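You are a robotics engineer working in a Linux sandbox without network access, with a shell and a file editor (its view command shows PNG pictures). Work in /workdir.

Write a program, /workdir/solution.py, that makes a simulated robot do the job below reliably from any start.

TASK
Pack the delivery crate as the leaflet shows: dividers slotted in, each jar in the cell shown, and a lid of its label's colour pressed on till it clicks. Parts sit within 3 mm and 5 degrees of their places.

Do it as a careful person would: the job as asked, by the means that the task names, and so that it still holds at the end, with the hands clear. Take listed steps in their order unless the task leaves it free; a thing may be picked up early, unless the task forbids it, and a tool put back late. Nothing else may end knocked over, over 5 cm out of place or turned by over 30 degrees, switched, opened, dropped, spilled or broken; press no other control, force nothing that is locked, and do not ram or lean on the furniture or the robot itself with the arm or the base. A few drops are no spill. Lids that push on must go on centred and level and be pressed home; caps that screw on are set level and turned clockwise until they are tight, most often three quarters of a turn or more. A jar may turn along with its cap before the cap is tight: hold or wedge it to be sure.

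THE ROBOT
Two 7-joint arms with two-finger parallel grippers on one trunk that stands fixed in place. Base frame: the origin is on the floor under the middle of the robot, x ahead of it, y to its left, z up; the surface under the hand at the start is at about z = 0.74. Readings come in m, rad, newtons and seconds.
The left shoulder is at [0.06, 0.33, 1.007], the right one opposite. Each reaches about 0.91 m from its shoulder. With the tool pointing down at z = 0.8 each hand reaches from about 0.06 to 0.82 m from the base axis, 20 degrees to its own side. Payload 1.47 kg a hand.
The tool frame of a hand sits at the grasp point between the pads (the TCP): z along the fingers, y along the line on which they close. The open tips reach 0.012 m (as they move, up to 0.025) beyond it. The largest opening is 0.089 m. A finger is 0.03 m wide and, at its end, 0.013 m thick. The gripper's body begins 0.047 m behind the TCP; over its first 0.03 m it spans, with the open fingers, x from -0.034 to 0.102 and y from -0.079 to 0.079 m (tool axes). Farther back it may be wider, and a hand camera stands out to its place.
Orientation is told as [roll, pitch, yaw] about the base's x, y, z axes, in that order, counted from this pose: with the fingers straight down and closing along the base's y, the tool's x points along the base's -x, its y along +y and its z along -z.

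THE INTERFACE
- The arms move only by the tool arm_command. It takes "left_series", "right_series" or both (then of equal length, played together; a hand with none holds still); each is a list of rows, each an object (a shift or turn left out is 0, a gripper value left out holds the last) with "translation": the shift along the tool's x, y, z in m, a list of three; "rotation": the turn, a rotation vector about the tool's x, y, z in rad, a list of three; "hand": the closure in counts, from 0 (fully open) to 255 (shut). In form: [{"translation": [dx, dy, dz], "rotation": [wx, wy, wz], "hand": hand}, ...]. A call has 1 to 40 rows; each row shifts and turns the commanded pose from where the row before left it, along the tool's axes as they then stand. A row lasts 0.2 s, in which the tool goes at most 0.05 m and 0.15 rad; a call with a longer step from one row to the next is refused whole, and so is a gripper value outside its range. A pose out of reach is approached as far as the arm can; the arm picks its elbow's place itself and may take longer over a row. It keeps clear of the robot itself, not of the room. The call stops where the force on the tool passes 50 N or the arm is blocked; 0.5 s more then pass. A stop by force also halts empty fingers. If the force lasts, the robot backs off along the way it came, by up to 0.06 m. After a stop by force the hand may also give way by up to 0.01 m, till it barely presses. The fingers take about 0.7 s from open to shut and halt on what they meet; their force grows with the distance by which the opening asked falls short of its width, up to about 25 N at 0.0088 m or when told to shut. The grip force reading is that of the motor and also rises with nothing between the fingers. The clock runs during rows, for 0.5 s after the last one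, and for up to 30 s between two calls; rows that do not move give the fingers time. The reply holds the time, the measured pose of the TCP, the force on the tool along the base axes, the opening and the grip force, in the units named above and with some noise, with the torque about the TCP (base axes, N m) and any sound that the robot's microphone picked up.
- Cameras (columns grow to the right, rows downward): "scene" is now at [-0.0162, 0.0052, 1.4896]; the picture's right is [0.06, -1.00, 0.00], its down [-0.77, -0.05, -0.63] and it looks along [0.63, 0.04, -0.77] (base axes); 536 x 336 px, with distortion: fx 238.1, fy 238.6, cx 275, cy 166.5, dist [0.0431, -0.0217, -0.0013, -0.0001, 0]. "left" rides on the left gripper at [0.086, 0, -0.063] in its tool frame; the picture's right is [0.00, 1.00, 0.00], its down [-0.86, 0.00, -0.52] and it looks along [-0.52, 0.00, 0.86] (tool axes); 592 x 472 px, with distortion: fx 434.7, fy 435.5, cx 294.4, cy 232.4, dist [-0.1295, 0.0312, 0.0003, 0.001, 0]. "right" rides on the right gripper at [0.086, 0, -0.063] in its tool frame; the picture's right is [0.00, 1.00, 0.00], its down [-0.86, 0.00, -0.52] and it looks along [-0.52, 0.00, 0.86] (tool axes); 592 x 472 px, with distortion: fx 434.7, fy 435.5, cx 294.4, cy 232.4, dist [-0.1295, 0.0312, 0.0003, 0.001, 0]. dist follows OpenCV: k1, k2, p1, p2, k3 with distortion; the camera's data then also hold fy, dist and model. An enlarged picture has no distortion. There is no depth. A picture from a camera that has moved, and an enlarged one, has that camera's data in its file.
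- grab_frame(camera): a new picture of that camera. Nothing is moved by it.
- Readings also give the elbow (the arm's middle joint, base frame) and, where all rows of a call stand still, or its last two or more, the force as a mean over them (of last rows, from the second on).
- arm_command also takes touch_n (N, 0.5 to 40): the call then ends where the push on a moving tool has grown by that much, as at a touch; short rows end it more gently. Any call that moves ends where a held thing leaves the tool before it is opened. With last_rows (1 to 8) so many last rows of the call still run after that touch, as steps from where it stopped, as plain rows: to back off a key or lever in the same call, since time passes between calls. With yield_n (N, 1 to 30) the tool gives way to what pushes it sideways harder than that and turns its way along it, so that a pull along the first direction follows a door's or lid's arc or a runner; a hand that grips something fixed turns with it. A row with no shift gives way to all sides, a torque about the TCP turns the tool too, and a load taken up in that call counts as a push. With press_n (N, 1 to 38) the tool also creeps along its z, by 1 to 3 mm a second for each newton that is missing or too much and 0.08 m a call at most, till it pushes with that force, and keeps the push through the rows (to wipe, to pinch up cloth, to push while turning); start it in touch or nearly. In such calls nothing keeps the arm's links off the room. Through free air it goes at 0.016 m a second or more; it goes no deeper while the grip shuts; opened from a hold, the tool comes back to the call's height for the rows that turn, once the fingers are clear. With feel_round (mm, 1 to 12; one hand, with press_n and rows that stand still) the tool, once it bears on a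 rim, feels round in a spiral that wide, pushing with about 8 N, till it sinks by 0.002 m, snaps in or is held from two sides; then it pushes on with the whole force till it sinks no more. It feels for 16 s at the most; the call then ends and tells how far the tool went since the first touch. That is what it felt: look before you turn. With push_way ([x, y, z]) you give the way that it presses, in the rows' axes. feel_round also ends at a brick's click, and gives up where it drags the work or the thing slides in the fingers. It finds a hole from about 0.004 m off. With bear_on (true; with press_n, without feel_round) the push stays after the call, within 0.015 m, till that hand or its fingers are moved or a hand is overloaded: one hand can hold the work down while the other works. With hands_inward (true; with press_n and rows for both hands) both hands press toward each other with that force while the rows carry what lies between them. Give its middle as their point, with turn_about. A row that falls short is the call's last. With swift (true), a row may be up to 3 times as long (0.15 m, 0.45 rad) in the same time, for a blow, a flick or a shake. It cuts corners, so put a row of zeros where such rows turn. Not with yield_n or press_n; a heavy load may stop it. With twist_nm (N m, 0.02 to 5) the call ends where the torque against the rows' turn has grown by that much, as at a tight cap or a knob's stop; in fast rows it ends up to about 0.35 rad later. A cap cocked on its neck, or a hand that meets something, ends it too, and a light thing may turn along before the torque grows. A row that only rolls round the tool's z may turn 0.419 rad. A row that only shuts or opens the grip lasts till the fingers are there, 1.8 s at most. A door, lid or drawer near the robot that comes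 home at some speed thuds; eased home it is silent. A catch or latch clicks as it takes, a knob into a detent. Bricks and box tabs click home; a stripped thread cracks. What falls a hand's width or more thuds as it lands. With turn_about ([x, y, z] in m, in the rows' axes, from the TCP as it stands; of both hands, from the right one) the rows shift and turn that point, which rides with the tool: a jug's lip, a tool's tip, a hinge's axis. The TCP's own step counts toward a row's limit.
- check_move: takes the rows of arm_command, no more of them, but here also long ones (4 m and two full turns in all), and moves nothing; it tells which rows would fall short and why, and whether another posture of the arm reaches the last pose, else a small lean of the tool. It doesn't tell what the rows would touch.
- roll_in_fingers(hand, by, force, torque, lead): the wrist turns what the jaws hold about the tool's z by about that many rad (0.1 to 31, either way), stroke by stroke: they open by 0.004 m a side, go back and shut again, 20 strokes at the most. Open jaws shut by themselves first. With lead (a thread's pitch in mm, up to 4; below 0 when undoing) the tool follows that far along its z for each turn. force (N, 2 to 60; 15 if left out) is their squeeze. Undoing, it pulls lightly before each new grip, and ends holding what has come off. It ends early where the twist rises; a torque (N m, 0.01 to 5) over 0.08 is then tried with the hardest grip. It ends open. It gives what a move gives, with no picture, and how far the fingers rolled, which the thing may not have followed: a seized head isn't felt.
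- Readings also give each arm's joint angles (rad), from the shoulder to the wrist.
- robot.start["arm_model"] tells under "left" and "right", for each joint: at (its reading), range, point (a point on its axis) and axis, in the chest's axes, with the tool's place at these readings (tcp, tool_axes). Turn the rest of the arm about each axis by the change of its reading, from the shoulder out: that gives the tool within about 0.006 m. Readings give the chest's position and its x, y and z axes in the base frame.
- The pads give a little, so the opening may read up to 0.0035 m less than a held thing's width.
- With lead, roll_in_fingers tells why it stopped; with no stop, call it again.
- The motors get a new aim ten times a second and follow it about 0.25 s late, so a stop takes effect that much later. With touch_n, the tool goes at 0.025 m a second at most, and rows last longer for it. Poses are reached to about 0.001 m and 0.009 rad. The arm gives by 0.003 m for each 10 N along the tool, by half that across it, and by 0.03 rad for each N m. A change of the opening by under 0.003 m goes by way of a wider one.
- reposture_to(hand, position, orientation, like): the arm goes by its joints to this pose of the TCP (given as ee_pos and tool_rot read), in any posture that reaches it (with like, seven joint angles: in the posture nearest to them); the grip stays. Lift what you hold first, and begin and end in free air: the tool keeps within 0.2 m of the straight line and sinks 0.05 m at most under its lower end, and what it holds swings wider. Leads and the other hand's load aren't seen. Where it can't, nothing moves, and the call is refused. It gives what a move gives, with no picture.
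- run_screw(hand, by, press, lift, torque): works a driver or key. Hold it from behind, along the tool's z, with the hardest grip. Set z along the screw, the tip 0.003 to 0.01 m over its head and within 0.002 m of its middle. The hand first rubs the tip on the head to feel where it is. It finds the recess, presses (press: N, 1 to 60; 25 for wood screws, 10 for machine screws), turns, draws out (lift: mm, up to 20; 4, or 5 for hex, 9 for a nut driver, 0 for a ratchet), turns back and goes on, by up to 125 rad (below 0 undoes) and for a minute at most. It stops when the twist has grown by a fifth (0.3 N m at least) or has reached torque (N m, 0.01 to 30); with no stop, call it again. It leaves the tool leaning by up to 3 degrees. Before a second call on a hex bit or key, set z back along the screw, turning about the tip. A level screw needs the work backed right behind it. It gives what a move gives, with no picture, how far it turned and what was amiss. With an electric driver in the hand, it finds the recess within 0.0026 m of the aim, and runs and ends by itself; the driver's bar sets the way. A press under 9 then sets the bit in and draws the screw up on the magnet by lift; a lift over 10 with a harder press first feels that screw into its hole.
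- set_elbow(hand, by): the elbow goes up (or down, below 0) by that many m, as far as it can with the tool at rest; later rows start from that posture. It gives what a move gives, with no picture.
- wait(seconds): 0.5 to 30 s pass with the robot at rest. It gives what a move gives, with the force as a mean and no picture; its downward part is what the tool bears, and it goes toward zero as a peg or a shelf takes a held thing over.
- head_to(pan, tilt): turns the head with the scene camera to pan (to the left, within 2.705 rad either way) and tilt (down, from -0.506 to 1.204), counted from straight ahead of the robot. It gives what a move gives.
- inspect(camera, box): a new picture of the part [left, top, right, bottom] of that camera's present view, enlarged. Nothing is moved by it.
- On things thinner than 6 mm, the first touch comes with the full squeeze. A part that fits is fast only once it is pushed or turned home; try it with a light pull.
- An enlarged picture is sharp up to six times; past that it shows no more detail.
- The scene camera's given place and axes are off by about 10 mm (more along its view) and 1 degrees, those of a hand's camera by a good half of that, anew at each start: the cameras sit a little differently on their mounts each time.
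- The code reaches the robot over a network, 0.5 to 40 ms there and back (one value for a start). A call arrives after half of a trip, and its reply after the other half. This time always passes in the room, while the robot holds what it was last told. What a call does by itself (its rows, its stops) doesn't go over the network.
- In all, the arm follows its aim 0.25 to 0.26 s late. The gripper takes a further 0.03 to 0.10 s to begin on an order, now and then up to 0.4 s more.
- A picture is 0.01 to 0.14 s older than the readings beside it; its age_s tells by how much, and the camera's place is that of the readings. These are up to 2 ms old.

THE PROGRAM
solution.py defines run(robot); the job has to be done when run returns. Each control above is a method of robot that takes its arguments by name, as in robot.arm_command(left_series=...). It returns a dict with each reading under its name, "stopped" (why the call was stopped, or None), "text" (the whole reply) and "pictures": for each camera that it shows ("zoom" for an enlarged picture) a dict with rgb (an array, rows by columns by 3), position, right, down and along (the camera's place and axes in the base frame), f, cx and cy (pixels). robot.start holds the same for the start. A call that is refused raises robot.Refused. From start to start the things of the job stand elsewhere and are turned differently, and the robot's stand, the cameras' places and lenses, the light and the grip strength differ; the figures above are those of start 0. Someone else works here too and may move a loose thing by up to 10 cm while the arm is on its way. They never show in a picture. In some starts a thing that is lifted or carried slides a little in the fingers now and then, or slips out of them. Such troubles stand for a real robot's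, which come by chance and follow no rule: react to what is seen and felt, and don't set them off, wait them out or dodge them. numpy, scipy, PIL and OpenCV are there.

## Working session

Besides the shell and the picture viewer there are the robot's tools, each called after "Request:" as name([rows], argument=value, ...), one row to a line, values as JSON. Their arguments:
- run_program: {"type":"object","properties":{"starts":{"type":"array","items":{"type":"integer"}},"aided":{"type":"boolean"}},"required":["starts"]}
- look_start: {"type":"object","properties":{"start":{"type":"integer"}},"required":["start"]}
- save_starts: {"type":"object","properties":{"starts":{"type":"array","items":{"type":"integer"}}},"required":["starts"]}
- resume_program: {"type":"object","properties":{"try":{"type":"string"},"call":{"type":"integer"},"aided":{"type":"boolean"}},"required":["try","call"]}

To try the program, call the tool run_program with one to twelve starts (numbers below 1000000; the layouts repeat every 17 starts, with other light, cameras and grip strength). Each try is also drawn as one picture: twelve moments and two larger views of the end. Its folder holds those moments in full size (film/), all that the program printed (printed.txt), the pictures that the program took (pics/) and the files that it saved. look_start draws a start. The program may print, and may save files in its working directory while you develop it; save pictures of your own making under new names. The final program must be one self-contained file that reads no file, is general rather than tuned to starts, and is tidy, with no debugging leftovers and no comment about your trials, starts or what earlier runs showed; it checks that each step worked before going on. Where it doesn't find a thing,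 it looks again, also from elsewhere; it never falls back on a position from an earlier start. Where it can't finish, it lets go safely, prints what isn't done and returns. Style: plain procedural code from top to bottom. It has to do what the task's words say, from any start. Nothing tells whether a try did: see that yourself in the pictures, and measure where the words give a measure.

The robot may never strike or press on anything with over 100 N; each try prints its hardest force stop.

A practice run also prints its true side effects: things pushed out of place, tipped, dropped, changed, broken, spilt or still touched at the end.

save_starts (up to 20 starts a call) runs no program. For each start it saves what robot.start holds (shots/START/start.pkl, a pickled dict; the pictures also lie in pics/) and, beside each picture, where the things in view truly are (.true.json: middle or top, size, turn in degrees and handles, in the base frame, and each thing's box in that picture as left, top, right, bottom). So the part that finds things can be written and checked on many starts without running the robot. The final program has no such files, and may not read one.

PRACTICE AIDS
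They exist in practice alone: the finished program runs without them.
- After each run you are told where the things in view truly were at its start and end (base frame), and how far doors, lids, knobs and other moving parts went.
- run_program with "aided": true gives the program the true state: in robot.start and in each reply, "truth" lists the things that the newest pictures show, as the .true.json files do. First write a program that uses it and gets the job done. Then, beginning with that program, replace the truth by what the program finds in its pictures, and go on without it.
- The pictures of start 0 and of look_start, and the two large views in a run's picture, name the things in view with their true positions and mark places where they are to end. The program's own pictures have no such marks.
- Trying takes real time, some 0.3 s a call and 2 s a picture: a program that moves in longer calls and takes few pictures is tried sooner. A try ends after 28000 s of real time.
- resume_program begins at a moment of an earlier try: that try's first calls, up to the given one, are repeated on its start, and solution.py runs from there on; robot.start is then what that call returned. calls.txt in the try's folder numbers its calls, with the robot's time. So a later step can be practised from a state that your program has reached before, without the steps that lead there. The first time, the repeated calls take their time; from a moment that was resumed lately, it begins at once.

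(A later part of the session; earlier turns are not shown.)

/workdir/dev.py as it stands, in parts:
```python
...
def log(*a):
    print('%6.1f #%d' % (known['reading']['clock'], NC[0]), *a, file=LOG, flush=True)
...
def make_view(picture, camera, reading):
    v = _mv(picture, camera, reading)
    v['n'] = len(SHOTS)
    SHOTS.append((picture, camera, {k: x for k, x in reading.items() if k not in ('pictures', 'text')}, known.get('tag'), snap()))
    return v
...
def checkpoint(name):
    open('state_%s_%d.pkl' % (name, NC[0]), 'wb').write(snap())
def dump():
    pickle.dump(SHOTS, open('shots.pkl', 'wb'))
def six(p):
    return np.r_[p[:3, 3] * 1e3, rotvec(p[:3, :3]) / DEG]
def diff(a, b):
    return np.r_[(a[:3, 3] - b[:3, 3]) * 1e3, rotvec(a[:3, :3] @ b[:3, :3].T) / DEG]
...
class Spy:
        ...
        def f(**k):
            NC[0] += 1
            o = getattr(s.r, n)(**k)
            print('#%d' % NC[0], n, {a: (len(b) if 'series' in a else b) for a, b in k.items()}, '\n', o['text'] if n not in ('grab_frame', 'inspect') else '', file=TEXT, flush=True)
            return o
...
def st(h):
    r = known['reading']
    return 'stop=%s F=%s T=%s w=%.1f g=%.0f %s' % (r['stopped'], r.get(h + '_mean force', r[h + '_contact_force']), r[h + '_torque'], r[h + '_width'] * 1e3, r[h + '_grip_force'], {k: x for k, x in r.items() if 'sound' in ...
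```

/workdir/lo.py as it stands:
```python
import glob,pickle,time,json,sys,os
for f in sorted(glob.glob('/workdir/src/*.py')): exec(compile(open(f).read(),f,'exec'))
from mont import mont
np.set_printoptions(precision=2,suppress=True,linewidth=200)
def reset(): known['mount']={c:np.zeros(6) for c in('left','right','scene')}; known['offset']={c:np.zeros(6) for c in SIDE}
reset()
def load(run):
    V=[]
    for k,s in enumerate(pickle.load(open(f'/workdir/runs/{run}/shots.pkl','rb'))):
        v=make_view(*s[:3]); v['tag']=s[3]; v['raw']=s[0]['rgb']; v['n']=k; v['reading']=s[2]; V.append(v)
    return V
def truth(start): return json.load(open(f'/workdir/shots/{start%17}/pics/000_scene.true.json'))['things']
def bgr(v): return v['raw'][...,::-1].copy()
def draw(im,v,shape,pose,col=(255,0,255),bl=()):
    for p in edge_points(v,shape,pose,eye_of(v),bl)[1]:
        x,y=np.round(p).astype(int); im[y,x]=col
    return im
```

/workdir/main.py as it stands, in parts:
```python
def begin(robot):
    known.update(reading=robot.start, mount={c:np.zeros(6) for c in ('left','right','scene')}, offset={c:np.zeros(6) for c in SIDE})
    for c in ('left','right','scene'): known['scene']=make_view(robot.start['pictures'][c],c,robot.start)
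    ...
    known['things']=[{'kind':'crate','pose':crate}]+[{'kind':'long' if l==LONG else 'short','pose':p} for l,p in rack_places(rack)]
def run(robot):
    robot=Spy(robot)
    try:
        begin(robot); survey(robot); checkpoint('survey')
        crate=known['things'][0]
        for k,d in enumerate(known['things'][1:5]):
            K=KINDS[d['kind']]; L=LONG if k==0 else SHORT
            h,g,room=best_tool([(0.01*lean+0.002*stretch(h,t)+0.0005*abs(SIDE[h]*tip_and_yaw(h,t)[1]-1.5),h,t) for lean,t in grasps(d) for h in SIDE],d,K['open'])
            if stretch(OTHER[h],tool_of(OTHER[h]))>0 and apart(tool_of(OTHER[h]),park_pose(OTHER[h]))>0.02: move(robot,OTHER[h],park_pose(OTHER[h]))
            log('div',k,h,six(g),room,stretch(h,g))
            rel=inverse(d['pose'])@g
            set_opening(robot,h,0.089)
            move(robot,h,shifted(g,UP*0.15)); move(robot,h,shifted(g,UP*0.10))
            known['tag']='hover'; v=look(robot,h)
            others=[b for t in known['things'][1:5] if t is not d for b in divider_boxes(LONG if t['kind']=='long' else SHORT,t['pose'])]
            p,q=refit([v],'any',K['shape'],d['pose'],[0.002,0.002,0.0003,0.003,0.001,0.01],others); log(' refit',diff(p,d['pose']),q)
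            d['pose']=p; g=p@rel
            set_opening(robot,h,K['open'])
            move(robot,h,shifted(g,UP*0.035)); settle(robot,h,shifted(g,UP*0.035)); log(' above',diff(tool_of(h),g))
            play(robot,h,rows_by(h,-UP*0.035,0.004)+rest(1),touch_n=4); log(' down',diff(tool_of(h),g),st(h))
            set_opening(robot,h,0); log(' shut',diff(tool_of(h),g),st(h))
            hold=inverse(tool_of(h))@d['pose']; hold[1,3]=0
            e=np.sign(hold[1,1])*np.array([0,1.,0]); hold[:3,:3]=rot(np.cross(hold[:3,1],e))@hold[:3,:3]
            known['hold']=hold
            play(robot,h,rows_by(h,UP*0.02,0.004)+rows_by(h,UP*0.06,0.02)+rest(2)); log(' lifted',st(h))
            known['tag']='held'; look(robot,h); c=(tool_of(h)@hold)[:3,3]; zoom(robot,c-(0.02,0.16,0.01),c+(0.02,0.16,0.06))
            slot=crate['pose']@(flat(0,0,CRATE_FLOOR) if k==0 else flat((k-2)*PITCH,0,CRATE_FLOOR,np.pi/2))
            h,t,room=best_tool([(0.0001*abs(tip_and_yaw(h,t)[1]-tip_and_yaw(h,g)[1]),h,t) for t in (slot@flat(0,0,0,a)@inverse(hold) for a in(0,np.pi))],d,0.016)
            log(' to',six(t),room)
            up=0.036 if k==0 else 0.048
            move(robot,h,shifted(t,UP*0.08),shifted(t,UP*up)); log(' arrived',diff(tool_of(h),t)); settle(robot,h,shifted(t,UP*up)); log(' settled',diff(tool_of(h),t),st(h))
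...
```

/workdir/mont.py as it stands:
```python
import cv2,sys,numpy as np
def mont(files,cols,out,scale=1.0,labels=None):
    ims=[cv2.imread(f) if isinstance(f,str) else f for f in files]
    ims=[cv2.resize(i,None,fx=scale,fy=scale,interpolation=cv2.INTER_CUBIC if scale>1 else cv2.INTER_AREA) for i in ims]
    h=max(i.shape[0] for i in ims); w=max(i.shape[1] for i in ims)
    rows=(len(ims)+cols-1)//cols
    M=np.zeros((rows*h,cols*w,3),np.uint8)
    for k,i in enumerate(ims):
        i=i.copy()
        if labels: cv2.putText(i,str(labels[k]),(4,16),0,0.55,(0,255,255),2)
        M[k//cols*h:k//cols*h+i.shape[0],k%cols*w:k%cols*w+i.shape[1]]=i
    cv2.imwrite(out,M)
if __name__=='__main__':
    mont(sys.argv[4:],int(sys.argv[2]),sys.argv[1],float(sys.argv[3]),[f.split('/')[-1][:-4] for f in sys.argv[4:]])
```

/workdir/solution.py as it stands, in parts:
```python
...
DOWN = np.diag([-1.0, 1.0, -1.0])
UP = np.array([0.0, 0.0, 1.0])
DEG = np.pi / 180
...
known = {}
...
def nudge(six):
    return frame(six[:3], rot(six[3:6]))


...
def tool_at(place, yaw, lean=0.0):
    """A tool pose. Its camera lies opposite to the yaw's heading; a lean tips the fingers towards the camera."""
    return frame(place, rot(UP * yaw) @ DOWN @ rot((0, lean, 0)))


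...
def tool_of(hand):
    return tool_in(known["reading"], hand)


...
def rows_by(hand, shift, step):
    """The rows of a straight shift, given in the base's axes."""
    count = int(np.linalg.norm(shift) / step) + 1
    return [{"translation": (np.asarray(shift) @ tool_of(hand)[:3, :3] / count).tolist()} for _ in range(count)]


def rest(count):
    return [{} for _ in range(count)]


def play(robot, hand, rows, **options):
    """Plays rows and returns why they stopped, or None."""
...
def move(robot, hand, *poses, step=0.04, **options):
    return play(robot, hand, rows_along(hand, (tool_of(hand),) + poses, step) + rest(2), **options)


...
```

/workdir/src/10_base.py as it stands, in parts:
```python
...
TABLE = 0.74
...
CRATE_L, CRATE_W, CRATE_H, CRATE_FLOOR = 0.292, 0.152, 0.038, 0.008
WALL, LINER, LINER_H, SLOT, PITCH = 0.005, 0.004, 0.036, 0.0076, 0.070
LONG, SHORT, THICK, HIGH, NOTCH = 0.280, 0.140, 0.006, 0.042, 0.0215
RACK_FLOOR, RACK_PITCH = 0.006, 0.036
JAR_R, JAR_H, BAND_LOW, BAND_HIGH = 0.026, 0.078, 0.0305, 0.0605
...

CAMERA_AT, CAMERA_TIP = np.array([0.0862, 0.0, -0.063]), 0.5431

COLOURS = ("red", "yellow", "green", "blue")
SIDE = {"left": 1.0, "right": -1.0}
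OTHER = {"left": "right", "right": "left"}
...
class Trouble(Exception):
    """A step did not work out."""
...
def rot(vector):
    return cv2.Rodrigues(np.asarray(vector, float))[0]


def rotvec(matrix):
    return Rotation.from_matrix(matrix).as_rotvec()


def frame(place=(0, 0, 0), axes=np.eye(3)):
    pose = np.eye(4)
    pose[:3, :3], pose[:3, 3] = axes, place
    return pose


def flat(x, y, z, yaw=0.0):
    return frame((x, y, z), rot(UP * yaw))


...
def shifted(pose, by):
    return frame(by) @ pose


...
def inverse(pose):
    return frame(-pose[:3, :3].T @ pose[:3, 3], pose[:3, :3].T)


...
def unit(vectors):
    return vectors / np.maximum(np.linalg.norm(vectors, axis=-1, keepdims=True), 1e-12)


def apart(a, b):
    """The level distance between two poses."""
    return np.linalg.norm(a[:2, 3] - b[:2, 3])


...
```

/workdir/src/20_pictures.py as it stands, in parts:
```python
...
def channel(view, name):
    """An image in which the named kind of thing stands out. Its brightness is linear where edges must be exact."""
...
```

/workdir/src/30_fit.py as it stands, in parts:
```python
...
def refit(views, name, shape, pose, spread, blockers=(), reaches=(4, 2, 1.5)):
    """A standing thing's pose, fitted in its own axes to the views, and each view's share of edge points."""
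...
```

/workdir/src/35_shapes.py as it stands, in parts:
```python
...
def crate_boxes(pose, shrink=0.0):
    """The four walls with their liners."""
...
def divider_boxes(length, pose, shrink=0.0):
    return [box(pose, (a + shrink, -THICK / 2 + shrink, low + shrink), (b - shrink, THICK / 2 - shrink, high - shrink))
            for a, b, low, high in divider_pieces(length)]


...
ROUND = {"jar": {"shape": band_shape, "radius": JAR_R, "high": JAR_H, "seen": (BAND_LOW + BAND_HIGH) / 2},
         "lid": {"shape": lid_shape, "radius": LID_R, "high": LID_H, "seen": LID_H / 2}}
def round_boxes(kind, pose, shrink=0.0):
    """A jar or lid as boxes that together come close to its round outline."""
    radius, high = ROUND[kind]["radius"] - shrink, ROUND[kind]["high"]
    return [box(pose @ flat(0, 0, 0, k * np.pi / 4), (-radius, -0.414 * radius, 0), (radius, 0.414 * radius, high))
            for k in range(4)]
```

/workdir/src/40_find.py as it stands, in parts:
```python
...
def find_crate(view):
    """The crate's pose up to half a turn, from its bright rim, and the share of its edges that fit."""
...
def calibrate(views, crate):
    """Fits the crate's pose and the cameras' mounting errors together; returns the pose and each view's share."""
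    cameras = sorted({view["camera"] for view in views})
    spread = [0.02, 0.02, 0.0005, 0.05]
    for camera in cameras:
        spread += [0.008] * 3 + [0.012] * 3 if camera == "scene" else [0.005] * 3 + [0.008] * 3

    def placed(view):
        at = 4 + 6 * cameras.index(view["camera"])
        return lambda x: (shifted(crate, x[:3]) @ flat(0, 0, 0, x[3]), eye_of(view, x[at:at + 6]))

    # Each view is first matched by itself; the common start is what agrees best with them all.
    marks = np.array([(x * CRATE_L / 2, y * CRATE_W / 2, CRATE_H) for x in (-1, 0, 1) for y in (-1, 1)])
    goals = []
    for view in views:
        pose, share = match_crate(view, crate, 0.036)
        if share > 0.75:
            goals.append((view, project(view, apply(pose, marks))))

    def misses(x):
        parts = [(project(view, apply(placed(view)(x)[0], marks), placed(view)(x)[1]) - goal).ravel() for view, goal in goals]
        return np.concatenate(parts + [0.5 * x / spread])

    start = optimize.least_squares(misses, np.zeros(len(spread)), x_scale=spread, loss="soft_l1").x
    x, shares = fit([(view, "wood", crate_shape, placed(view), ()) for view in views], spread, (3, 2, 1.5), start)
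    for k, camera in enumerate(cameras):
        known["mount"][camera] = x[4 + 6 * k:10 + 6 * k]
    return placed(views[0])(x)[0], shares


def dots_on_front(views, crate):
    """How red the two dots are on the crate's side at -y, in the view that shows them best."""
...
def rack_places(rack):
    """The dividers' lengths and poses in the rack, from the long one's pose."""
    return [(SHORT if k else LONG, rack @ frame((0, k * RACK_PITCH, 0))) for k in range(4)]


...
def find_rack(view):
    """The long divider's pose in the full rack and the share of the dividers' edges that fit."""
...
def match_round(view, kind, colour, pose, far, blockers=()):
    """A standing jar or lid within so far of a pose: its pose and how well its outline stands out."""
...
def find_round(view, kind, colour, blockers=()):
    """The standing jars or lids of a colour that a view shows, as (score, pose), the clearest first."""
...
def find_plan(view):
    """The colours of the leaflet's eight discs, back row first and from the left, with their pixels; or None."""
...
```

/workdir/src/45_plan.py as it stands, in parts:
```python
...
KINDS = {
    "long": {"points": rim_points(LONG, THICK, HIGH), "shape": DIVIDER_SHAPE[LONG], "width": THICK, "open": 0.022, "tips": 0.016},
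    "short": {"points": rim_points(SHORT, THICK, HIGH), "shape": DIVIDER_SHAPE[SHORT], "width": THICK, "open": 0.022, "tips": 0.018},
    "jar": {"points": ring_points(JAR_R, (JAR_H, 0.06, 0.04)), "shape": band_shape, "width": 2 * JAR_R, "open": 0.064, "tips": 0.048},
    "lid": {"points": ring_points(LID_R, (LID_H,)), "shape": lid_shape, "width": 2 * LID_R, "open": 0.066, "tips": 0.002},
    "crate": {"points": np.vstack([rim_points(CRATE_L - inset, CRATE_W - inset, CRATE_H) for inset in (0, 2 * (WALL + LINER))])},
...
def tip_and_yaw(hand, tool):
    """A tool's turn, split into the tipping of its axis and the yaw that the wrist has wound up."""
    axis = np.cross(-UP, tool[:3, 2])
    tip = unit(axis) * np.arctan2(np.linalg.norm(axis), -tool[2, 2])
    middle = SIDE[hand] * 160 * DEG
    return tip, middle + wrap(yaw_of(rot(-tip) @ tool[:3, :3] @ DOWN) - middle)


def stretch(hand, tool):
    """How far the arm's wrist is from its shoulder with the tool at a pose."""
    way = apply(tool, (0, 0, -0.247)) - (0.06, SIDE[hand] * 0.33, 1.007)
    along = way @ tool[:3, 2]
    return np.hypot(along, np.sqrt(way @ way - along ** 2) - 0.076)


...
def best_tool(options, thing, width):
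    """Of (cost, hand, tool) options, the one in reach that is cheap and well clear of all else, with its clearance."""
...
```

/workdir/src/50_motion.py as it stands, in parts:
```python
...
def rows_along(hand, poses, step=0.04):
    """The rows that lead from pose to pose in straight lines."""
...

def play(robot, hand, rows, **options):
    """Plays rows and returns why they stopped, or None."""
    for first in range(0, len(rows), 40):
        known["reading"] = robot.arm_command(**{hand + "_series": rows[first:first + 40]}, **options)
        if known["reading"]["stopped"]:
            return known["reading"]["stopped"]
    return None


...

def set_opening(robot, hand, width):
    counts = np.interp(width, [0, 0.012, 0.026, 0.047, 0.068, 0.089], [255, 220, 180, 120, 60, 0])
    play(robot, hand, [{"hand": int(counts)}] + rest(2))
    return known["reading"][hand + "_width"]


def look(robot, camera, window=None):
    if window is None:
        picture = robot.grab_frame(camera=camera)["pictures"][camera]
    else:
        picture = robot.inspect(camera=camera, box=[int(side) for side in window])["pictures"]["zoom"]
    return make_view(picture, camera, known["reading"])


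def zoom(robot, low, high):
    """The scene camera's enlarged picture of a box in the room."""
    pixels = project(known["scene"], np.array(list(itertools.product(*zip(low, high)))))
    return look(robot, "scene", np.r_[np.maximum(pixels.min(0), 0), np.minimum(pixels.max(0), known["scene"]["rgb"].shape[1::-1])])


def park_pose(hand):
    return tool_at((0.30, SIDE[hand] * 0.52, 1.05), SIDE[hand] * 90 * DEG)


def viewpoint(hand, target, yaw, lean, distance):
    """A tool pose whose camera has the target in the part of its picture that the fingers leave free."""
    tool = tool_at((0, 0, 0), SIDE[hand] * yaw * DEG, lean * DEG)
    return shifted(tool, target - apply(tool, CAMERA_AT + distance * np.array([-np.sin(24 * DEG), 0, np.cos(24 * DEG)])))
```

View /workdir/tmp/a.png

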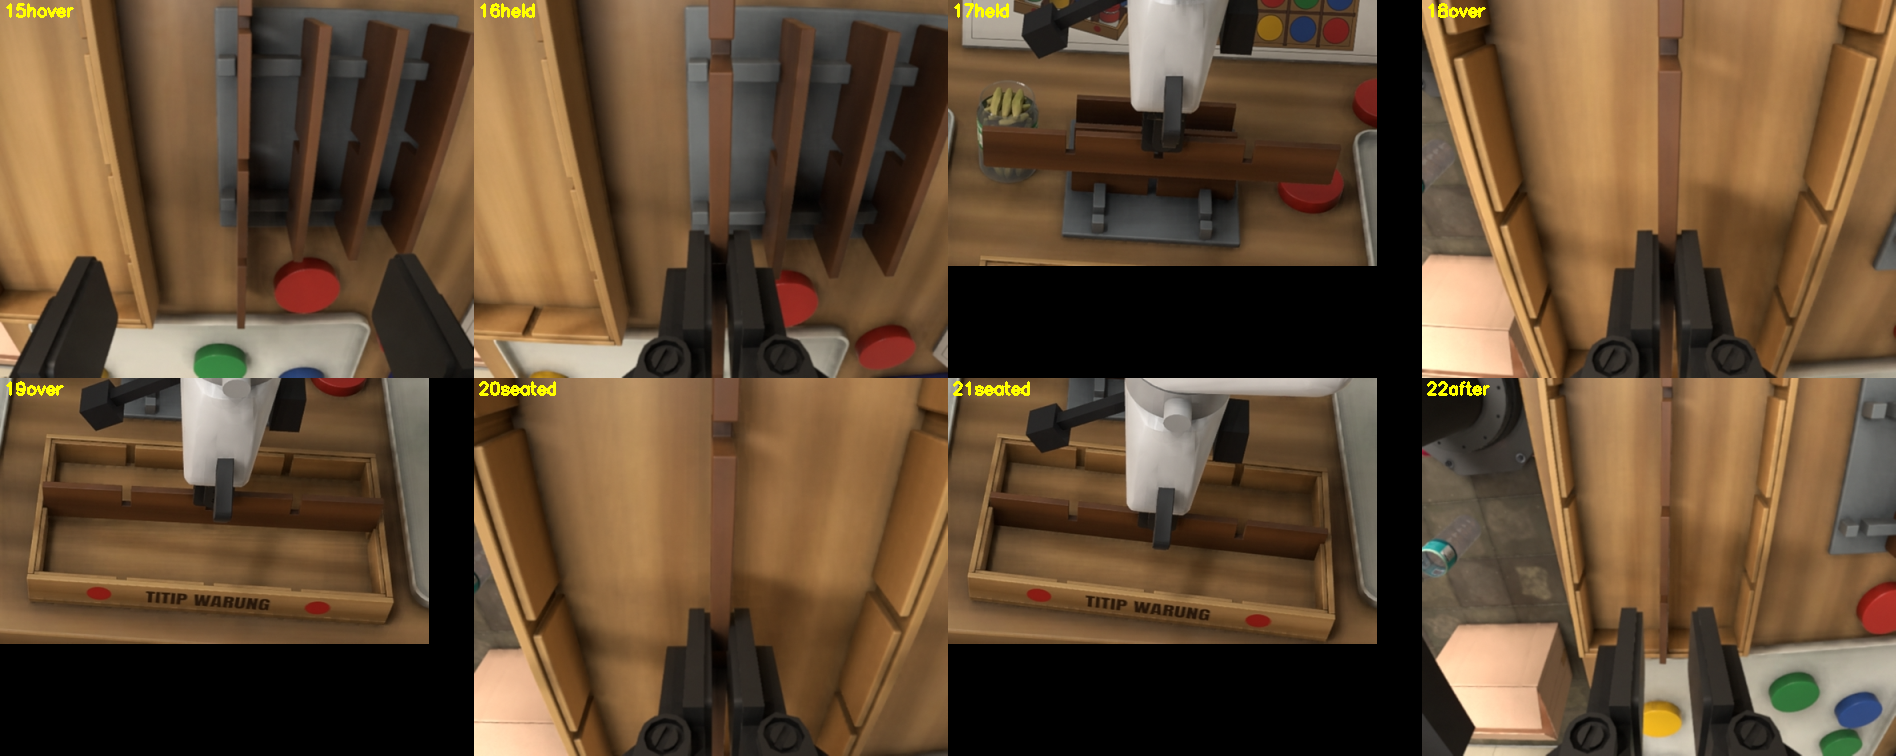

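```bash
cd /workdir && cp main.py main_div1.py && python3 - <<'E'
s=open('main.py').read()
s=s[:s.index('def run(')]+'''def run(robot):
    robot=Spy(robot); begin(robot); h='right'
    known['offset'][h][:]=0
    g=tool_at((0.50,-0.06,0.85),-90*DEG)
    move(robot,h,g); log('arr',diff(tool_of(h),g))
    def rep(t):
        known['reading']=robot.reposture_to(hand=h,position=t[:3,3].tolist(),orientation=Rotation.from_matrix(t[:3,:3]@DOWN).as_euler('xyz').tolist(),like=known['reading'][h+'_joint angles'])
    rng=np.random.default_rng(0)
    for k in range(7):
        t=g@nudge(rng.normal(0,1,6)*[.001,.001,.001,.003,.003,.005]); rep(t); log('rep',diff(tool_of(h),t))
        if k>=4:
            play(robot,h,rest(3)); log('  rest',diff(tool_of(h),t))
            for j in range(4): play(robot,h,rows_by(h,-UP*0.0029,0.001)); log('  dn',diff(tool_of(h),t))
    for tn in (0.5,0.7,1.0,1.3):
        out=[]
        for j in range(4):
            z=tool_of(h)[2,3]; s=play(robot,h,rows_by(h,UP*0.02*(-1)**j,0.001),touch_n=tn); out.append((bool(s),round((tool_of(h)[2,3]-z)*1e3)))
        log('touch',tn,out)
    move(robot,h,g); t=tool_of(h)
    for j in range(10): play(robot,h,rows_by(h,-UP*0.0019,0.001)); log('  dn',diff(tool_of(h),t))
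    t=tool_of(h); play(robot,h,rest(1),yield_n=30); log('yield',diff(tool_of(h),t))
    for j in range(4): play(robot,h,rows_by(h,-UP*0.0019,0.001)); log('  dn',diff(tool_of(h),t))
'''
open('main.py','w').write(s)
E
cat > build.sh <<'E'
#!/bin/sh
cd /workdir && cat src/*.py dev.py ${1:-main.py} > solution.py && python3 -m py_compile solution.py
E
chmod +x build.sh; ./build.sh
```

```text
(no output)
```

Request:
run_program(starts=[0], aided=true)

```text
start 0: the program ran to its end; ended at 115 s after 55 calls; force stops 0; side effects: none; picture: runs/008_start0/film.png
truly, at the start (base frame, m): delivery crate middle [0.499, -0.06, 0.759], turned -90.0 degrees; long divider middle [0.646, -0.05, 0.767], turned -90.0 degrees; short divider middle [0.682, -0.05, 0.767], turned -90.0 degrees; short divider middle [0.718, -0.05, 0.767], turned -90.0 degrees; short divider middle [0.754, -0.05, 0.767], turned -90.0 degrees; yellow label jar middle [0.735, 0.366, 0.783], turned 79.0 degrees; red label jar middle [0.486, 0.28, 0.783], turned 96.0 degrees; green label jar middle [0.714, 0.077, 0.779], turned -83.0 degrees; blue label jar middle [0.674, 0.47, 0.779], turned -47.0 degrees; green label jar middle [0.61, 0.278, 0.783], turned 160.0 degrees; yellow label jar middle [0.7, 0.265, 0.783], turned -65.0 degrees; blue label jar middle [0.71, 0.186, 0.783], turned -95.0 degrees; red label jar middle [0.455, 0.449, 0.779], turned 95.0 degrees; yellow jar lid middle [0.471, -0.337, 0.751], turned -179.0 degrees; red jar lid middle [0.702, -0.188, 0.747], turned 75.0 degrees; green jar lid middle [0.626, -0.301, 0.751], turned -6.0 degrees
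truly, at the end (base frame, m): delivery crate middle [0.52, -0.038, 0.759], turned -90.0 degrees; long divider middle [0.646, -0.05, 0.767], turned -90.0 degrees; short divider middle [0.682, -0.05, 0.767], turned -90.0 degrees; short divider middle [0.718, -0.05, 0.767], turned -90.0 degrees; short divider middle [0.754, -0.05, 0.767], turned -90.0 degrees; yellow label jar middle [0.735, 0.366, 0.783], turned 79.0 degrees; red label jar middle [0.486, 0.28, 0.783], turned 96.0 degrees; green label jar middle [0.714, 0.077, 0.779], turned -83.0 degrees; blue label jar middle [0.674, 0.47, 0.779], turned -47.0 degrees; green label jar middle [0.61, 0.278, 0.783], turned 160.0 degrees; yellow label jar middle [0.7, 0.265, 0.783], turned -65.0 degrees; blue label jar middle [0.71, 0.186, 0.783], turned -95.0 degrees; red label jar middle [0.455, 0.449, 0.779], turned 95.0 degrees; yellow jar lid middle [0.471, -0.337, 0.751], turned -179.0 degrees; red jar lid middle [0.702, -0.188, 0.747], turned 75.0 degrees; green jar lid middle [0.626, -0.301, 0.751], turned -6.0 degrees
```

```bash
cd /workdir && cat runs/008_start0/log.txt; grep -h "commanded" runs/008_start0/text.txt | sort | uniq -c | cut -c1-200 | head
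```

```text
   3.4 #1 arr [ 0.3  -0.8   0.9   0.11  0.11  0.22]
   4.1 #2 rep [0.33 0.07 0.44 0.21 0.1  0.32]
   4.9 #3 rep [-0.45 -0.3  -0.6   0.22 -0.07  0.11]
   5.6 #4 rep [ 0.02  0.33 -0.05  0.21 -0.27  0.01]
   6.5 #5 rep [-0.14  0.49 -0.53  0.11 -0.12  0.32]
   7.3 #6 rep [ 0.01 -0.2   0.26  0.19  0.27  0.17]
   8.4 #7   rest [ 0.11 -0.5   0.06  0.19  0.27  0.17]
   9.5 #8   dn [ 0.11  0.4  -2.64  0.19  0.27  0.17]
  10.6 #9   dn [ 0.71 -0.4  -6.44  0.19  0.27  0.17]
  11.7 #10   dn [ 0.41 -0.3  -9.94  0.19  0.27  0.17]
  12.8 #11   dn [ -0.39  -0.3  -11.14   0.19   0.27   0.17]
  13.6 #12 rep [-0.39  0.41 -0.16  0.08  0.02  0.32]
  14.7 #13   rest [-0.09 -0.09 -0.16  0.08 -0.04  0.2 ]
  15.8 #14   dn [-0.19  0.01 -3.36  0.08 -0.04  0.2 ]
  16.9 #15   dn [ 0.01 -1.09 -6.56  0.08 -0.04  0.2 ]
  18.0 #16   dn [-0.09  0.01 -8.56  0.08 -0.04  0.2 ]
  19.1 #17   dn [ -0.19   0.01 -11.26   0.08  -0.04   0.2 ]
  20.0 #18 rep [-0.27  0.45 -0.12  0.33 -0.14  0.02]
  21.1 #19   rest [-0.17 -0.45  0.08  0.33 -0.14  0.02]
  22.2 #20   dn [-0.27  0.15 -2.72  0.22 -0.14  0.02]
  23.3 #21   dn [-0.27 -1.05 -5.72  0.33 -0.14  0.02]
  24.4 #22   dn [-0.17 -0.75 -8.92  0.33 -0.14  0.02]
  25.5 #23   dn [  0.13  -0.75 -12.22   0.33  -0.14   0.02]
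  44.3 #27 touch 0.5 [(False, 21), (False, -21), (False, 21), (False, -22)]
  63.1 #31 touch 0.7 [(False, 23), (False, -22), (False, 21), (False, -22)]
  82.0 #35 touch 1.0 [(False, 22), (False, -21), (False, 21), (False, -22)]
 100.8 #39 touch 1.3 [(False, 21), (False, -21), (False, 21), (False, -20)]
 102.8 #41   dn [ 0.8  0.4 -1.8  0.   0.   0. ]
 103.7 #42   dn [ 1.8  0.4 -3.6  0.   0.   0. ]
 104.6 #43   dn [ 1.8  0.5 -5.5  0.   0.   0. ]
 105.5 #44   dn [ 1.3 -0.1 -6.7  0.   0.   0. ]
 106.4 #45   dn [ 1.5 -1.  -9.1  0.   0.   0. ]
 107.3 #46   dn [  1.6   0.  -11.    0.    0.    0. ]
 108.2 #47   dn [  1.4   0.3 -12.6   0.    0.    0. ]
 109.1 #48   dn [  1.5   0.3 -14.7   0.    0.    0. ]
 110.0 #49   dn [  1.8  -0.9 -16.1   0.    0.    0. ]
 110.9 #50   dn [  0.8  -0.9 -18.5   0.    0.    0. ]
 111.6 #51 yield [0.2 0.  0.2 0.  0.  0. ]
 112.5 #52   dn [ 0.5  0.3 -1.   0.   0.   0. ]
 113.4 #53   dn [ 0.5  0.4 -3.3  0.   0.   0. ]
 114.3 #54   dn [ 0.6  0.5 -5.2  0.   0.   0. ]
 115.2 #55   dn [ 0.2 -0.1 -6.6  0.   0.   0. ]
```

```bash
cd /workdir
python3 - <<'E'
from lo import *
ims=[]
for run in ('006_start14','006_start2'):
    V=load(run)
    for v in [v for v in V if v['tag']=='zl' or (v['tag']=='side' and v['camera']=='left')]:
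        ims.append(bgr(v))
        c=np.zeros(v['raw'].shape)
        for n,col in zip(COLOURS,((0,0,255),(0,255,255),(0,255,0),(255,100,0))): c+=channel(v,n)[...,None]*col
        ims.append(c.clip(0,255).astype(np.uint8))
mont(ims[:6]+ims[6:8],4,'tmp/a.png',0.8)
E
```

```text
(no output)
```

View /workdir/tmp/a.png

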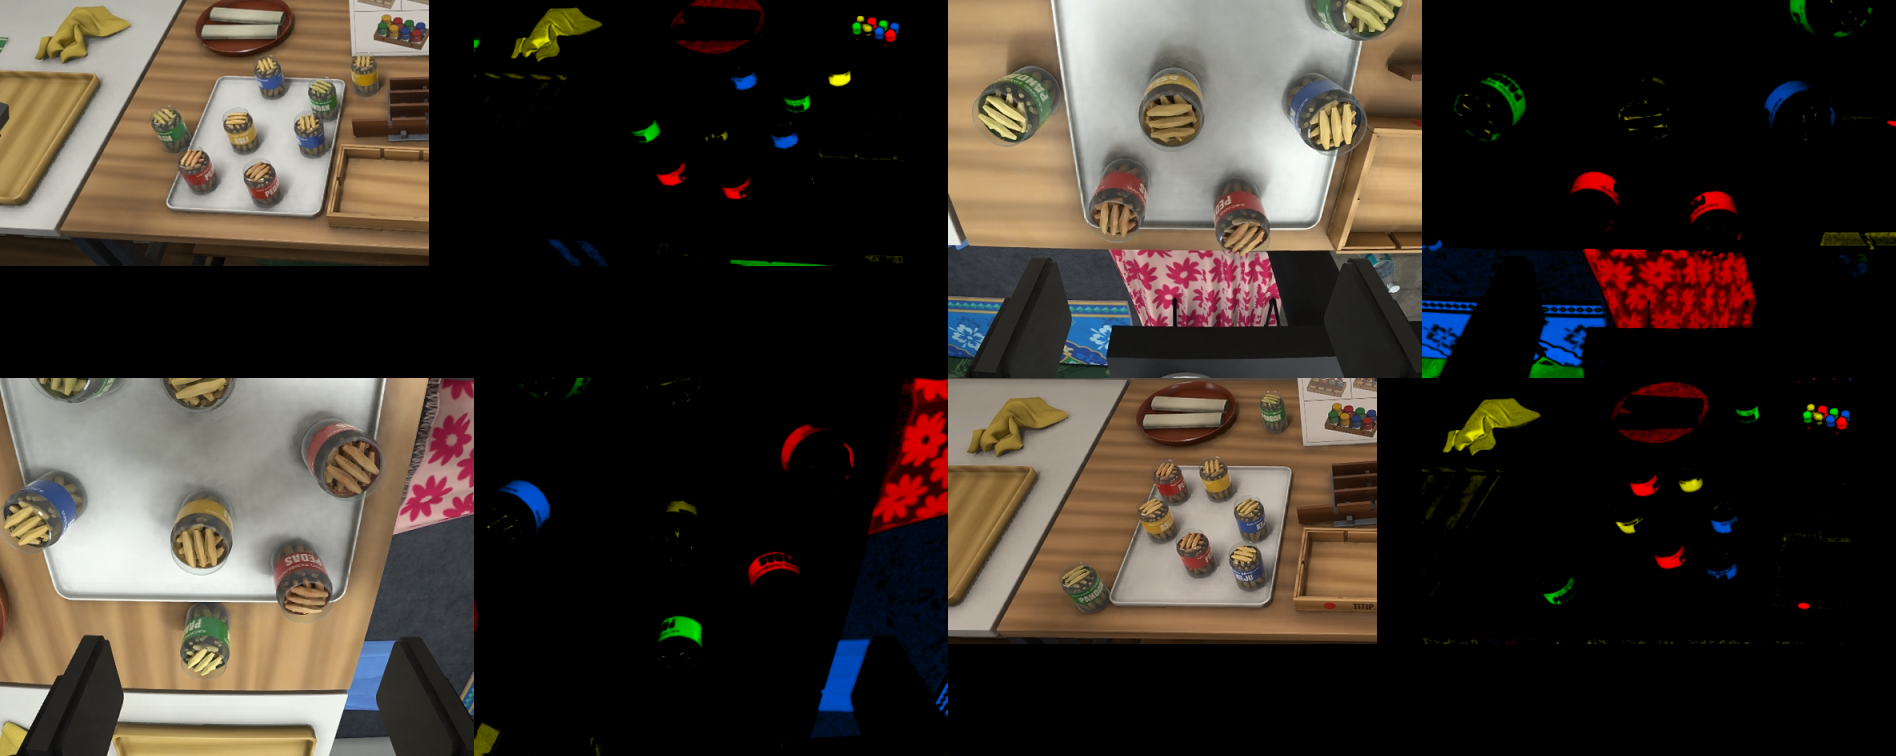

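```bash
cd /workdir && python3 - <<'E'
import re
s=open('src/40_find.py').read()
s=s.replace("spread = [0.02, 0.02, 0.0005, 0.05]","spread = [0.02, 0.02, 0.00005, 0.05]")
s=s.replace('''    return [(SHORT if k else LONG, rack @ frame((0, k * RACK_PITCH, 0))) for k in range(4)]''','''    return [(SHORT if k else LONG, rack @ frame((0, k * RACK_PITCH, 0))) for k in range(4)]''')
open('src/40_find.py','w').write(s)
s=open('src/50_motion.py').read()
a=s.index('def play('); b=s.index('def set_opening(')
s=s[:a]+'''def take_reading(reading):
    """Notes a reply and returns why its call stopped, or None. Raises Trouble if the held thing is gone."""
    known["reading"] = reading
    if known["held"]:
        hand, thing = known["held"]["hand"], known["held"]["thing"]
        if reading[hand + "_width"] < 0.5 * KINDS[thing["kind"]]["width"] or "left the tool" in (reading["stopped"] or ""):
            thing["pose"], known["held"] = held_pose(), None
            raise Trouble("it slipped out of the fingers")
    return reading["stopped"]


def held_pose():
    return tool_of(known["held"]["hand"]) @ known["held"]["hold"]


def play(robot, hand, rows, **options):
    for first in range(0, len(rows), 40):
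        stopped = take_reading(robot.arm_command(**{hand + "_series": rows[first:first + 40]}, **options))
        if stopped:
            return stopped
    return None


def move(robot, hand, *poses, step=0.04):
    """Goes through free air to the last of the poses."""
    stopped = play(robot, hand, rows_along(hand, (tool_of(hand),) + poses, step) + rest(2))
    for _ in range(2):
        miss = inverse(tool_of(hand)) @ poses[-1]
        if stopped or (np.linalg.norm(miss[:3, 3]) < 0.005 and np.linalg.norm(rotvec(miss[:3, :3])) < 0.03):
            break
        stopped = play(robot, hand, rows_along(hand, (tool_of(hand), poses[-1]), step / 2) + rest(3))
    else:
        stopped = "it fell short"
    if stopped:
        raise Trouble(f"the {hand} arm did not arrive: {stopped}")


def settle(robot, hand, goal, near=0.0005, tries=4):
    """Brings the tool, which is in free air and close by, as near to a pose as the arm's smallest steps allow."""
    offset, aim = known["offset"][hand], goal
    for _ in range(tries):
        take_reading(robot.reposture_to(hand=hand, position=(aim[:3, 3] - offset[:3]).tolist(),
                                        orientation=Rotation.from_matrix(rot(-offset[3:]) @ aim[:3, :3] @ DOWN).as_euler("xyz").tolist(),
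                                        like=known["reading"][hand + "_joint angles"]))
        miss = tool_of(hand) @ inverse(goal)
        turn = rotvec(miss[:3, :3])
        if apart(tool_of(hand), goal) < near and abs(turn[2]) < 6 * near:
            return
        aim = frame(goal[:3, 3], rot(-0.5 * turn) @ aim[:3, :3])


def lower(robot, hand, z, force, step):
    """Lowers the tool to a height, and tells whether it touched something on the way."""
    drop = tool_of(hand)[2, 3] - z
    return drop > 0 and bool(play(robot, hand, rows_by(hand, -UP * drop, step) + rest(1), touch_n=force))


def lift(robot, hand, by):
    """Raises the tool, gently at first."""
    start = min(by, 0.03)
    if play(robot, hand, rows_by(hand, UP * start, 0.006) + rows_by(hand, UP * (by - start), 0.025) + rest(1)):
        raise Trouble(f"the {hand} hand caught on something")


'''+s[b:]
open('src/50_motion.py','w').write(s)
E
cat > src/60_track.py <<'E'
# ---------------------------------------------------------------- keeping track of things

def things_of(*kinds):
    return [thing for thing in known["things"] if thing["kind"] in kinds]


def solids(near, *skip):
    """The boxes of the known things round a pose, which may hide what is there."""
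    boxes = []
    for thing in things_of("crate", "long", "short", "jar", "lid"):
        kind = thing["kind"]
        pose = held_pose() if known["held"] and known["held"]["thing"] is thing else thing["pose"]
        if not any(thing is other for other in skip) and apart(pose, near) < 0.2:
            boxes += (crate_boxes(pose) if kind == "crate" else round_boxes(kind, pose) if kind in ROUND
                      else divider_boxes(LONG if kind == "long" else SHORT, pose))
    return boxes


def channel_of(thing):
    return thing.get("colour", "any")


def refit_crate(views):
    """Follows a small shift of the crate, and tells whether the views show it where it was."""
    crate = known["crate"]
    pose, shares = refit(views, "wood", crate_shape, crate["pose"], [0.003, 0.003, 1e-5, 1e-5, 1e-5, 0.02],
                         solids(crate["pose"], crate), (8, 4, 2, 1.5))
    log('  crate', diff(pose, crate["pose"]), np.array(shares))
    if max(shares) > 0.6:
        move_crate(pose)
    return max(shares) > 0.6


def move_crate(pose):
    change = pose @ inverse(known["crate"]["pose"])
    for thing in known["things"]:
        if thing is known["crate"] or thing.get("packed"):
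            thing["pose"] = change @ thing["pose"]


def refit_held(views):
    """Measures how the held thing sits in the fingers; the hand must not have moved since the views."""
    held = known["held"]
    thing, pose = held["thing"], held_pose()
    shape, name, blockers = KINDS[thing["kind"]]["shape"], channel_of(thing), solids(pose, thing)
    new, shares = refit(views, name, shape, pose, [0.003, 0.0003, 0.003, 0.002, 0.03, 0.003], blockers, (8, 4, 2, 1.5))
    log('  held', six(inverse(pose) @ new), np.array(shares))
    held["hold"] = inverse(tool_of(held["hand"])) @ new


def refit_standing(views, thing):
    spread = [0.004, 0.004, 0.002, 1e-4, 1e-4, 1e-4] if thing["kind"] in ROUND else [0.002, 0.002, 0.0002, 0.003, 0.001, 0.01]
    pose = thing["pose"]
    blockers = solids(pose, thing)
    if thing["kind"] in ROUND:
        pose, _ = match_round(views[0], thing["kind"], thing["colour"], pose, 0.012, blockers)
    pose, shares = refit(views, channel_of(thing), KINDS[thing["kind"]]["shape"], pose, spread, blockers)
    log('  standing', thing["kind"], diff(pose, thing["pose"]), np.array(shares))
    thing["pose"] = pose
    return max(shares)


E
cat > src/70_steps.py <<'E'
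# ---------------------------------------------------------------- the steps

def park(robot, hand):
    if apart(tool_of(hand), park_pose(hand)) > 0.02:
        travel(robot, hand, park_pose(hand))


def travel(robot, hand, goal):
    """Goes to a pose over the tops of all things, and only straight out and back near the leaflet."""
    if apart(goal, park_pose(hand)) > 0.02:
        park(robot, OTHER[hand])
    start = tool_of(hand)
    way = [shifted(pose, (0.62 - pose[0, 3], 0, max(0, 0.93 - pose[2, 3]))) for pose in (start, goal)
           if pose[0, 3] > 0.7 and apart(start, goal) > 0.05]
    move(robot, hand, *way, goal)


def choose_grasp(thing):
    hands = {"jar": ("left",), "lid": ("right",)}.get(thing["kind"], SIDE)
    options = [(0.01 * lean + 0.002 * stretch(hand, tool) + 0.0004 * abs(SIDE[hand] * tip_and_yaw(hand, tool)[1] - 2.3), hand, tool)
               for lean, tool in grasps(thing) for hand in hands]
    hand, tool, room = best_tool(options, thing, KINDS[thing["kind"]]["open"])
    log('grasp', thing["kind"], thing.get("colour"), hand, six(tool)[:3], 'lean %.0f yaw %.0f room %.1f' % (
        np.linalg.norm(tip_and_yaw(hand, tool)[0]) / DEG, tip_and_yaw(hand, tool)[1] / DEG, room * 1e3))
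    if room < 0:
        raise Trouble("there is no room for the fingers")
    return hand, tool


def pick(robot, thing):
    kind = KINDS[thing["kind"]]
    hand, tool = choose_grasp(thing)
    grip = inverse(thing["pose"]) @ tool
    travel(robot, hand, shifted(tool, UP * RISE))
    set_opening(robot, hand, 0.089)
    known['tag'] = 'hover'
    refit_standing([look(robot, hand)], thing)
    tool = thing["pose"] @ grip
    set_opening(robot, hand, kind["open"])
    move(robot, hand, shifted(tool, UP * 0.04))
    settle(robot, hand, shifted(tool, UP * 0.04), 0.001, 1)
    touched = lower(robot, hand, tool[2, 3] + 0.006, 2, 0.004) or lower(robot, hand, tool[2, 3], 2, 0.0015)
    log('  down', diff(tool_of(hand), tool), st(hand))
    if touched and tool_of(hand)[2, 3] > tool[2, 3] + 0.003:
        raise Trouble("the fingers met something")
    known['tag'] = 'around'; look(robot, hand)
    width = set_opening(robot, hand, 0)
    log('  shut', diff(tool_of(hand), tool), st(hand))
    if not -0.005 < width - kind["width"] < 0.003:
        raise Trouble("the fingers did not close on it")
    hold = inverse(tool_of(hand)) @ thing["pose"]
    up = unit(hold[:3, 2] * (1, 0, 1))
    thing["packed"] = False
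    known["held"] = {"hand": hand, "thing": thing, "from": tool_of(hand),
                     "hold": frame(hold[:3, 3] * (1, 0, 1), np.c_[np.cross((0, 1, 0), up), (0, 1, 0), up])}
    lift(robot, hand, RISE)
    return hand


def choose_placing(pose, width):
    """The tool pose that sets the held thing at a pose, turned as suits the hand."""
    hand, thing, hold = (known["held"][key] for key in ("hand", "thing", "hold"))
    tools = [pose @ flat(0, 0, 0, turn) @ inverse(hold) for turn in np.arange(0, 360, 5 if thing["kind"] in ROUND else 180) * DEG]
    yaw = tip_and_yaw(hand, tool_of(hand))[1]
    return best_tool([(0.0004 * abs(tip_and_yaw(hand, tool)[1] - yaw), hand, tool) for tool in tools], thing, width)[1:]


def let_go(robot, width):
    hand, thing = known["held"]["hand"], known["held"]["thing"]
    thing["pose"], known["held"] = held_pose(), None
    set_opening(robot, hand, width)


def crate_views(robot, hand):
    middle = known["crate"]["pose"][:3, 3]
    return [look(robot, hand), zoom(robot, middle - (0.1, 0.165, 0), middle + (0.1, 0.165, 0.1))]


def slot_in(robot, hand, place):
    thing = known["held"]["thing"]
    tool, _ = choose_placing(known["crate"]["pose"] @ flat(0, 0, 0.07), 0.016)
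    travel(robot, hand, shifted(tool, UP * 0.04))
    move(robot, hand, tool)
    known['tag'] = 'faceon'
    views = crate_views(robot, hand)
    refit_held(views)
    refit_crate(views)
    tool, room = choose_placing(known["crate"]["pose"] @ place, 0.016)
    turn = inverse(known["crate"]["pose"]) @ tool @ known["held"]["hold"]
    entry = (CRATE_H - CRATE_FLOOR if thing["kind"] == "long" else HIGH) + 0.0025
    move(robot, hand, shifted(tool, UP * 0.06), shifted(tool, UP * (entry + 0.002)))
    known['tag'] = 'over'
    views = crate_views(robot, hand)
    refit_held(views[:1] if thing["kind"] == "short" else views)
    refit_crate(views)
    along = 0.0
    for aside in (0, 0, 0.0006, -0.0006, 0, 0.0012, -0.0012, 0.0006, -0.0006, 0):
        tool = known["crate"]["pose"] @ turn @ frame((along, aside, 0)) @ inverse(known["held"]["hold"])
        seat = tool[2, 3]
        settle(robot, hand, shifted(tool, UP * entry))
        log('  try', along, aside, diff(tool_of(hand), tool))
        stuck = (thing["kind"] == "short" and (lower(robot, hand, seat + 0.038, 0.8, 0.001) or lower(robot, hand, seat + 0.033, 0.8, 0.002))
                 or lower(robot, hand, seat + 0.024, 0.8, 0.001) or lower(robot, hand, seat + 0.016, 2, 0.001)
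                 or lower(robot, hand, seat + 0.004, 4, 0.003) or lower(robot, hand, seat - 0.004, 6, 0.001))
        log('   ->', diff(tool_of(hand), tool), st(hand)[:12], st(hand)[-70:])
        if tool_of(hand)[2, 3] < seat + 0.002:
            break
        play(robot, hand, rest(3))
        log('   rest', diff(tool_of(hand), tool), st(hand), tool[:3, 0])
        play(robot, hand, rows_by(hand, UP * (seat + entry - tool_of(hand)[2, 3]), 0.004))
    else:
        raise Trouble("it did not go into its slots")
    let_go(robot, 0.016)
    thing["packed"], thing["pose"] = True, known["crate"]["pose"] @ place
    lift(robot, hand, 0.1)
    set_opening(robot, hand, 0.089)
    known['tag'] = 'after'
    views = crate_views(robot, hand)
    refit_crate(views)
    refit_standing(views, thing)


def stand_in(robot, hand, place):
    thing = known["held"]["thing"]
    tool, room = choose_placing(known["crate"]["pose"] @ place, 0.060)
    log('  place room', room)
    turn = inverse(known["crate"]["pose"]) @ tool @ known["held"]["hold"]
    travel(robot, hand, shifted(tool, UP * 0.105))
    move(robot, hand, shifted(tool, UP * 0.05))
    known['tag'] = 'over'
    views = crate_views(robot, hand)
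    refit_held(views[:1])
    refit_crate(views)
    tool = known["crate"]["pose"] @ turn @ inverse(known["held"]["hold"])
    settle(robot, hand, shifted(tool, UP * 0.048), 0.001, 1)
    lower(robot, hand, tool[2, 3] + 0.005, 2, 0.004)
    settle(robot, hand, shifted(tool, UP * 0.005))
    lower(robot, hand, tool[2, 3] - 0.005, 2, 0.001)
    log('  down', diff(tool_of(hand), tool), st(hand)[-70:])
    known['tag'] = 'down'
    refit_held([look(robot, hand)])
    let_go(robot, 0.060)
    thing["packed"], thing["pose"] = True, known["crate"]["pose"] @ place
    lift(robot, hand, 0.1)
    known['tag'] = 'after'
    views = crate_views(robot, hand)
    refit_crate(views)
    refit_standing(views[:1], thing)


def press_on(robot, hand, jar):
    thing = known["held"]["thing"]
    tool, room = choose_placing(jar["pose"] @ flat(0, 0, JAR_H - 0.01), 0.064)
    log('  place room', room)
    turn = inverse(jar["pose"]) @ tool @ known["held"]["hold"]
    travel(robot, hand, shifted(tool, UP * 0.05))
    known['tag'] = 'over'
    views = crate_views(robot, hand)
    refit_held(views[:1])
    refit_crate(views)
    refit_standing(views[:1], jar)
    jar["pose"][2, 3] = TABLE + CRATE_FLOOR
    tool = jar["pose"] @ turn @ inverse(known["held"]["hold"])
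    move(robot, hand, shifted(tool, UP * 0.015))
    settle(robot, hand, shifted(tool, UP * 0.014))
    known['tag'] = 'near'; look(robot, hand)
    for force in (2, 8, 10, 10, 8):
        lower(robot, hand, tool[2, 3] - 0.012, force, 0.001)
        said = [text for text in known["reading"]["text"].split("\n") if "click" in text or "sound" in text or "hear" in text]
        log('  press', force, diff(tool_of(hand), tool), st(hand)[-70:], said)
        if said:
            break
    known['tag'] = 'down'
    refit_held([look(robot, hand)])
    play(robot, hand, rows_by(hand, UP * 0.002, 0.001))
    let_go(robot, 0.064)
    thing["packed"] = True
    lift(robot, hand, 0.07)
    known['tag'] = 'after'
    refit_standing([look(robot, hand)], thing)
    log('  lid in crate', six(inverse(known["crate"]["pose"]) @ thing["pose"]))


E
sed -i 's/^CAMERA_AT, CAMERA_TIP/RISE = 0.11\n\nCAMERA_AT, CAMERA_TIP/' src/10_base.py
cat > main.py <<'E'
def begin(robot):
    known.update(reading=robot.start, held=None, mount={c:np.zeros(6) for c in ('left','right','scene')}, offset={c:np.zeros(6) for c in SIDE})
    for c in ('left','right','scene'): known['scene']=make_view(robot.start['pictures'][c],c,robot.start)
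def survey(robot):
    for h in SIDE: park(robot,h)
    known['tag']='zc'; zc=zoom(robot,(0.35,-0.26,0.74),(0.80,0.26,0.78))
    known['tag']='zf'; zf=zoom(robot,(0.82,-0.28,0.74),(0.98,0.28,0.98))
    known['tag']='zl'; zl=zoom(robot,(0.38,0.0,0.74),(0.95,0.65,0.80))
    known['tag']='zr'; zr=zoom(robot,(0.38,-0.65,0.74),(0.95,0.0,0.76))
    known['plan']=find_plan(zf)[0]
    crate,q=find_crate(zc); views=[zc]
    for h in SIDE:
        known['tag']='side'
        for x,y in((0.52,0.36),(0.70,0.30)):
            move(robot,h,viewpoint(h,np.array([x,SIDE[h]*y,0.78]),90,0,0.36)); look(robot,h)
        known['tag']='cal'
        for yaw,lean,d,ax,ay in((90,0,0.33,0,0.03),(180,0,0.28,0.045,-0.03),(180,0,0.28,-0.045,0.03),(270,0,0.33,0,0),(200,30,0.27,0,0)):
            move(robot,h,viewpoint(h,crate[:3,3]+(ax,SIDE[h]*ay,CRATE_H),yaw,lean,d)); play(robot,h,rest(2))
            views.append(look(robot,h))
        park(robot,h)
    crate,q=calibrate(views,crate); log('cal',six(crate),np.array(q),known['plan'])
    if dots_on_front(views,crate@flat(0,0,0,np.pi))>dots_on_front(views,crate): crate=crate@flat(0,0,0,np.pi)
    rack,q=find_rack(zc); log('rack',six(rack),q)
    known['crate']={'kind':'crate','pose':crate}
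    known['things']=[known['crate']]+[{'kind':'long' if l==LONG else 'short','pose':p} for l,p in rack_places(rack)]
    for t in robot.start['truth']:
        if 'label' in t['name']: known['things'].append({'kind':'jar','colour':t['name'].split()[0],'pose':flat(*t['centre'][:2],0.742)})
    for c in COLOURS:
        F=[f for f in find_round(zr,'lid',c) if f[1][0,3]<0.86]
        known['things']+=[{'kind':'lid','colour':c,'pose':p} for s,p in F[:2]]
def attempt(robot,f):
    for n in range(3):
        try: return f()
        except Trouble as e:
            log('TROUBLE',e,known['reading']['stopped'],known['reading']['left_ee_pos'],known['reading']['right_ee_pos'])
            if known['held']: raise
            for h in SIDE:
                if apart(tool_of(h),park_pose(h))>0.02:
                    set_opening(robot,h,0.07); lift(robot,h,0.08); known['tag']='trouble'; look(robot,h); park(robot,h)
            zoom(robot,(0.35,-0.5,0.74),(0.9,0.5,0.78)); raise
def run(robot):
    robot=Spy(robot)
    try:
        begin(robot); survey(robot); checkpoint('survey')
        for k,d in enumerate(things_of('long','short')):
            attempt(robot,lambda:slot_in(robot,pick(robot,d),flat(0,0,CRATE_FLOOR) if k==0 else flat((k-2)*PITCH,0,CRATE_FLOOR,np.pi/2)))
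        checkpoint('div')
        for row in (0,1):
            jars=[]
            for col in range(4):
                c=known['plan'][4*row+col]
                jar=min([t for t in things_of('jar') if t['colour']==c and not t.get('packed')],key=lambda t:apart(t['pose'],flat(0.06,0.33,0)))
                attempt(robot,lambda:stand_in(robot,pick(robot,jar),flat((col-1.5)*PITCH,(0.5-row)*PITCH,CRATE_FLOOR))); jars.append(jar)
            checkpoint('jars%d'%row)
            for jar in jars:
                lid=min([t for t in things_of('lid') if t['colour']==jar['colour'] and not t.get('packed')],key=lambda t:apart(t['pose'],flat(0.06,-0.33,0)))
                attempt(robot,lambda:press_on(robot,pick(robot,lid),jar))
            checkpoint('lids%d'%row)
            break
        for h in SIDE: park(robot,h)
    except Trouble as e: print(e)
    finally: dump()
E
./build.sh
```

```text
(no output)
```

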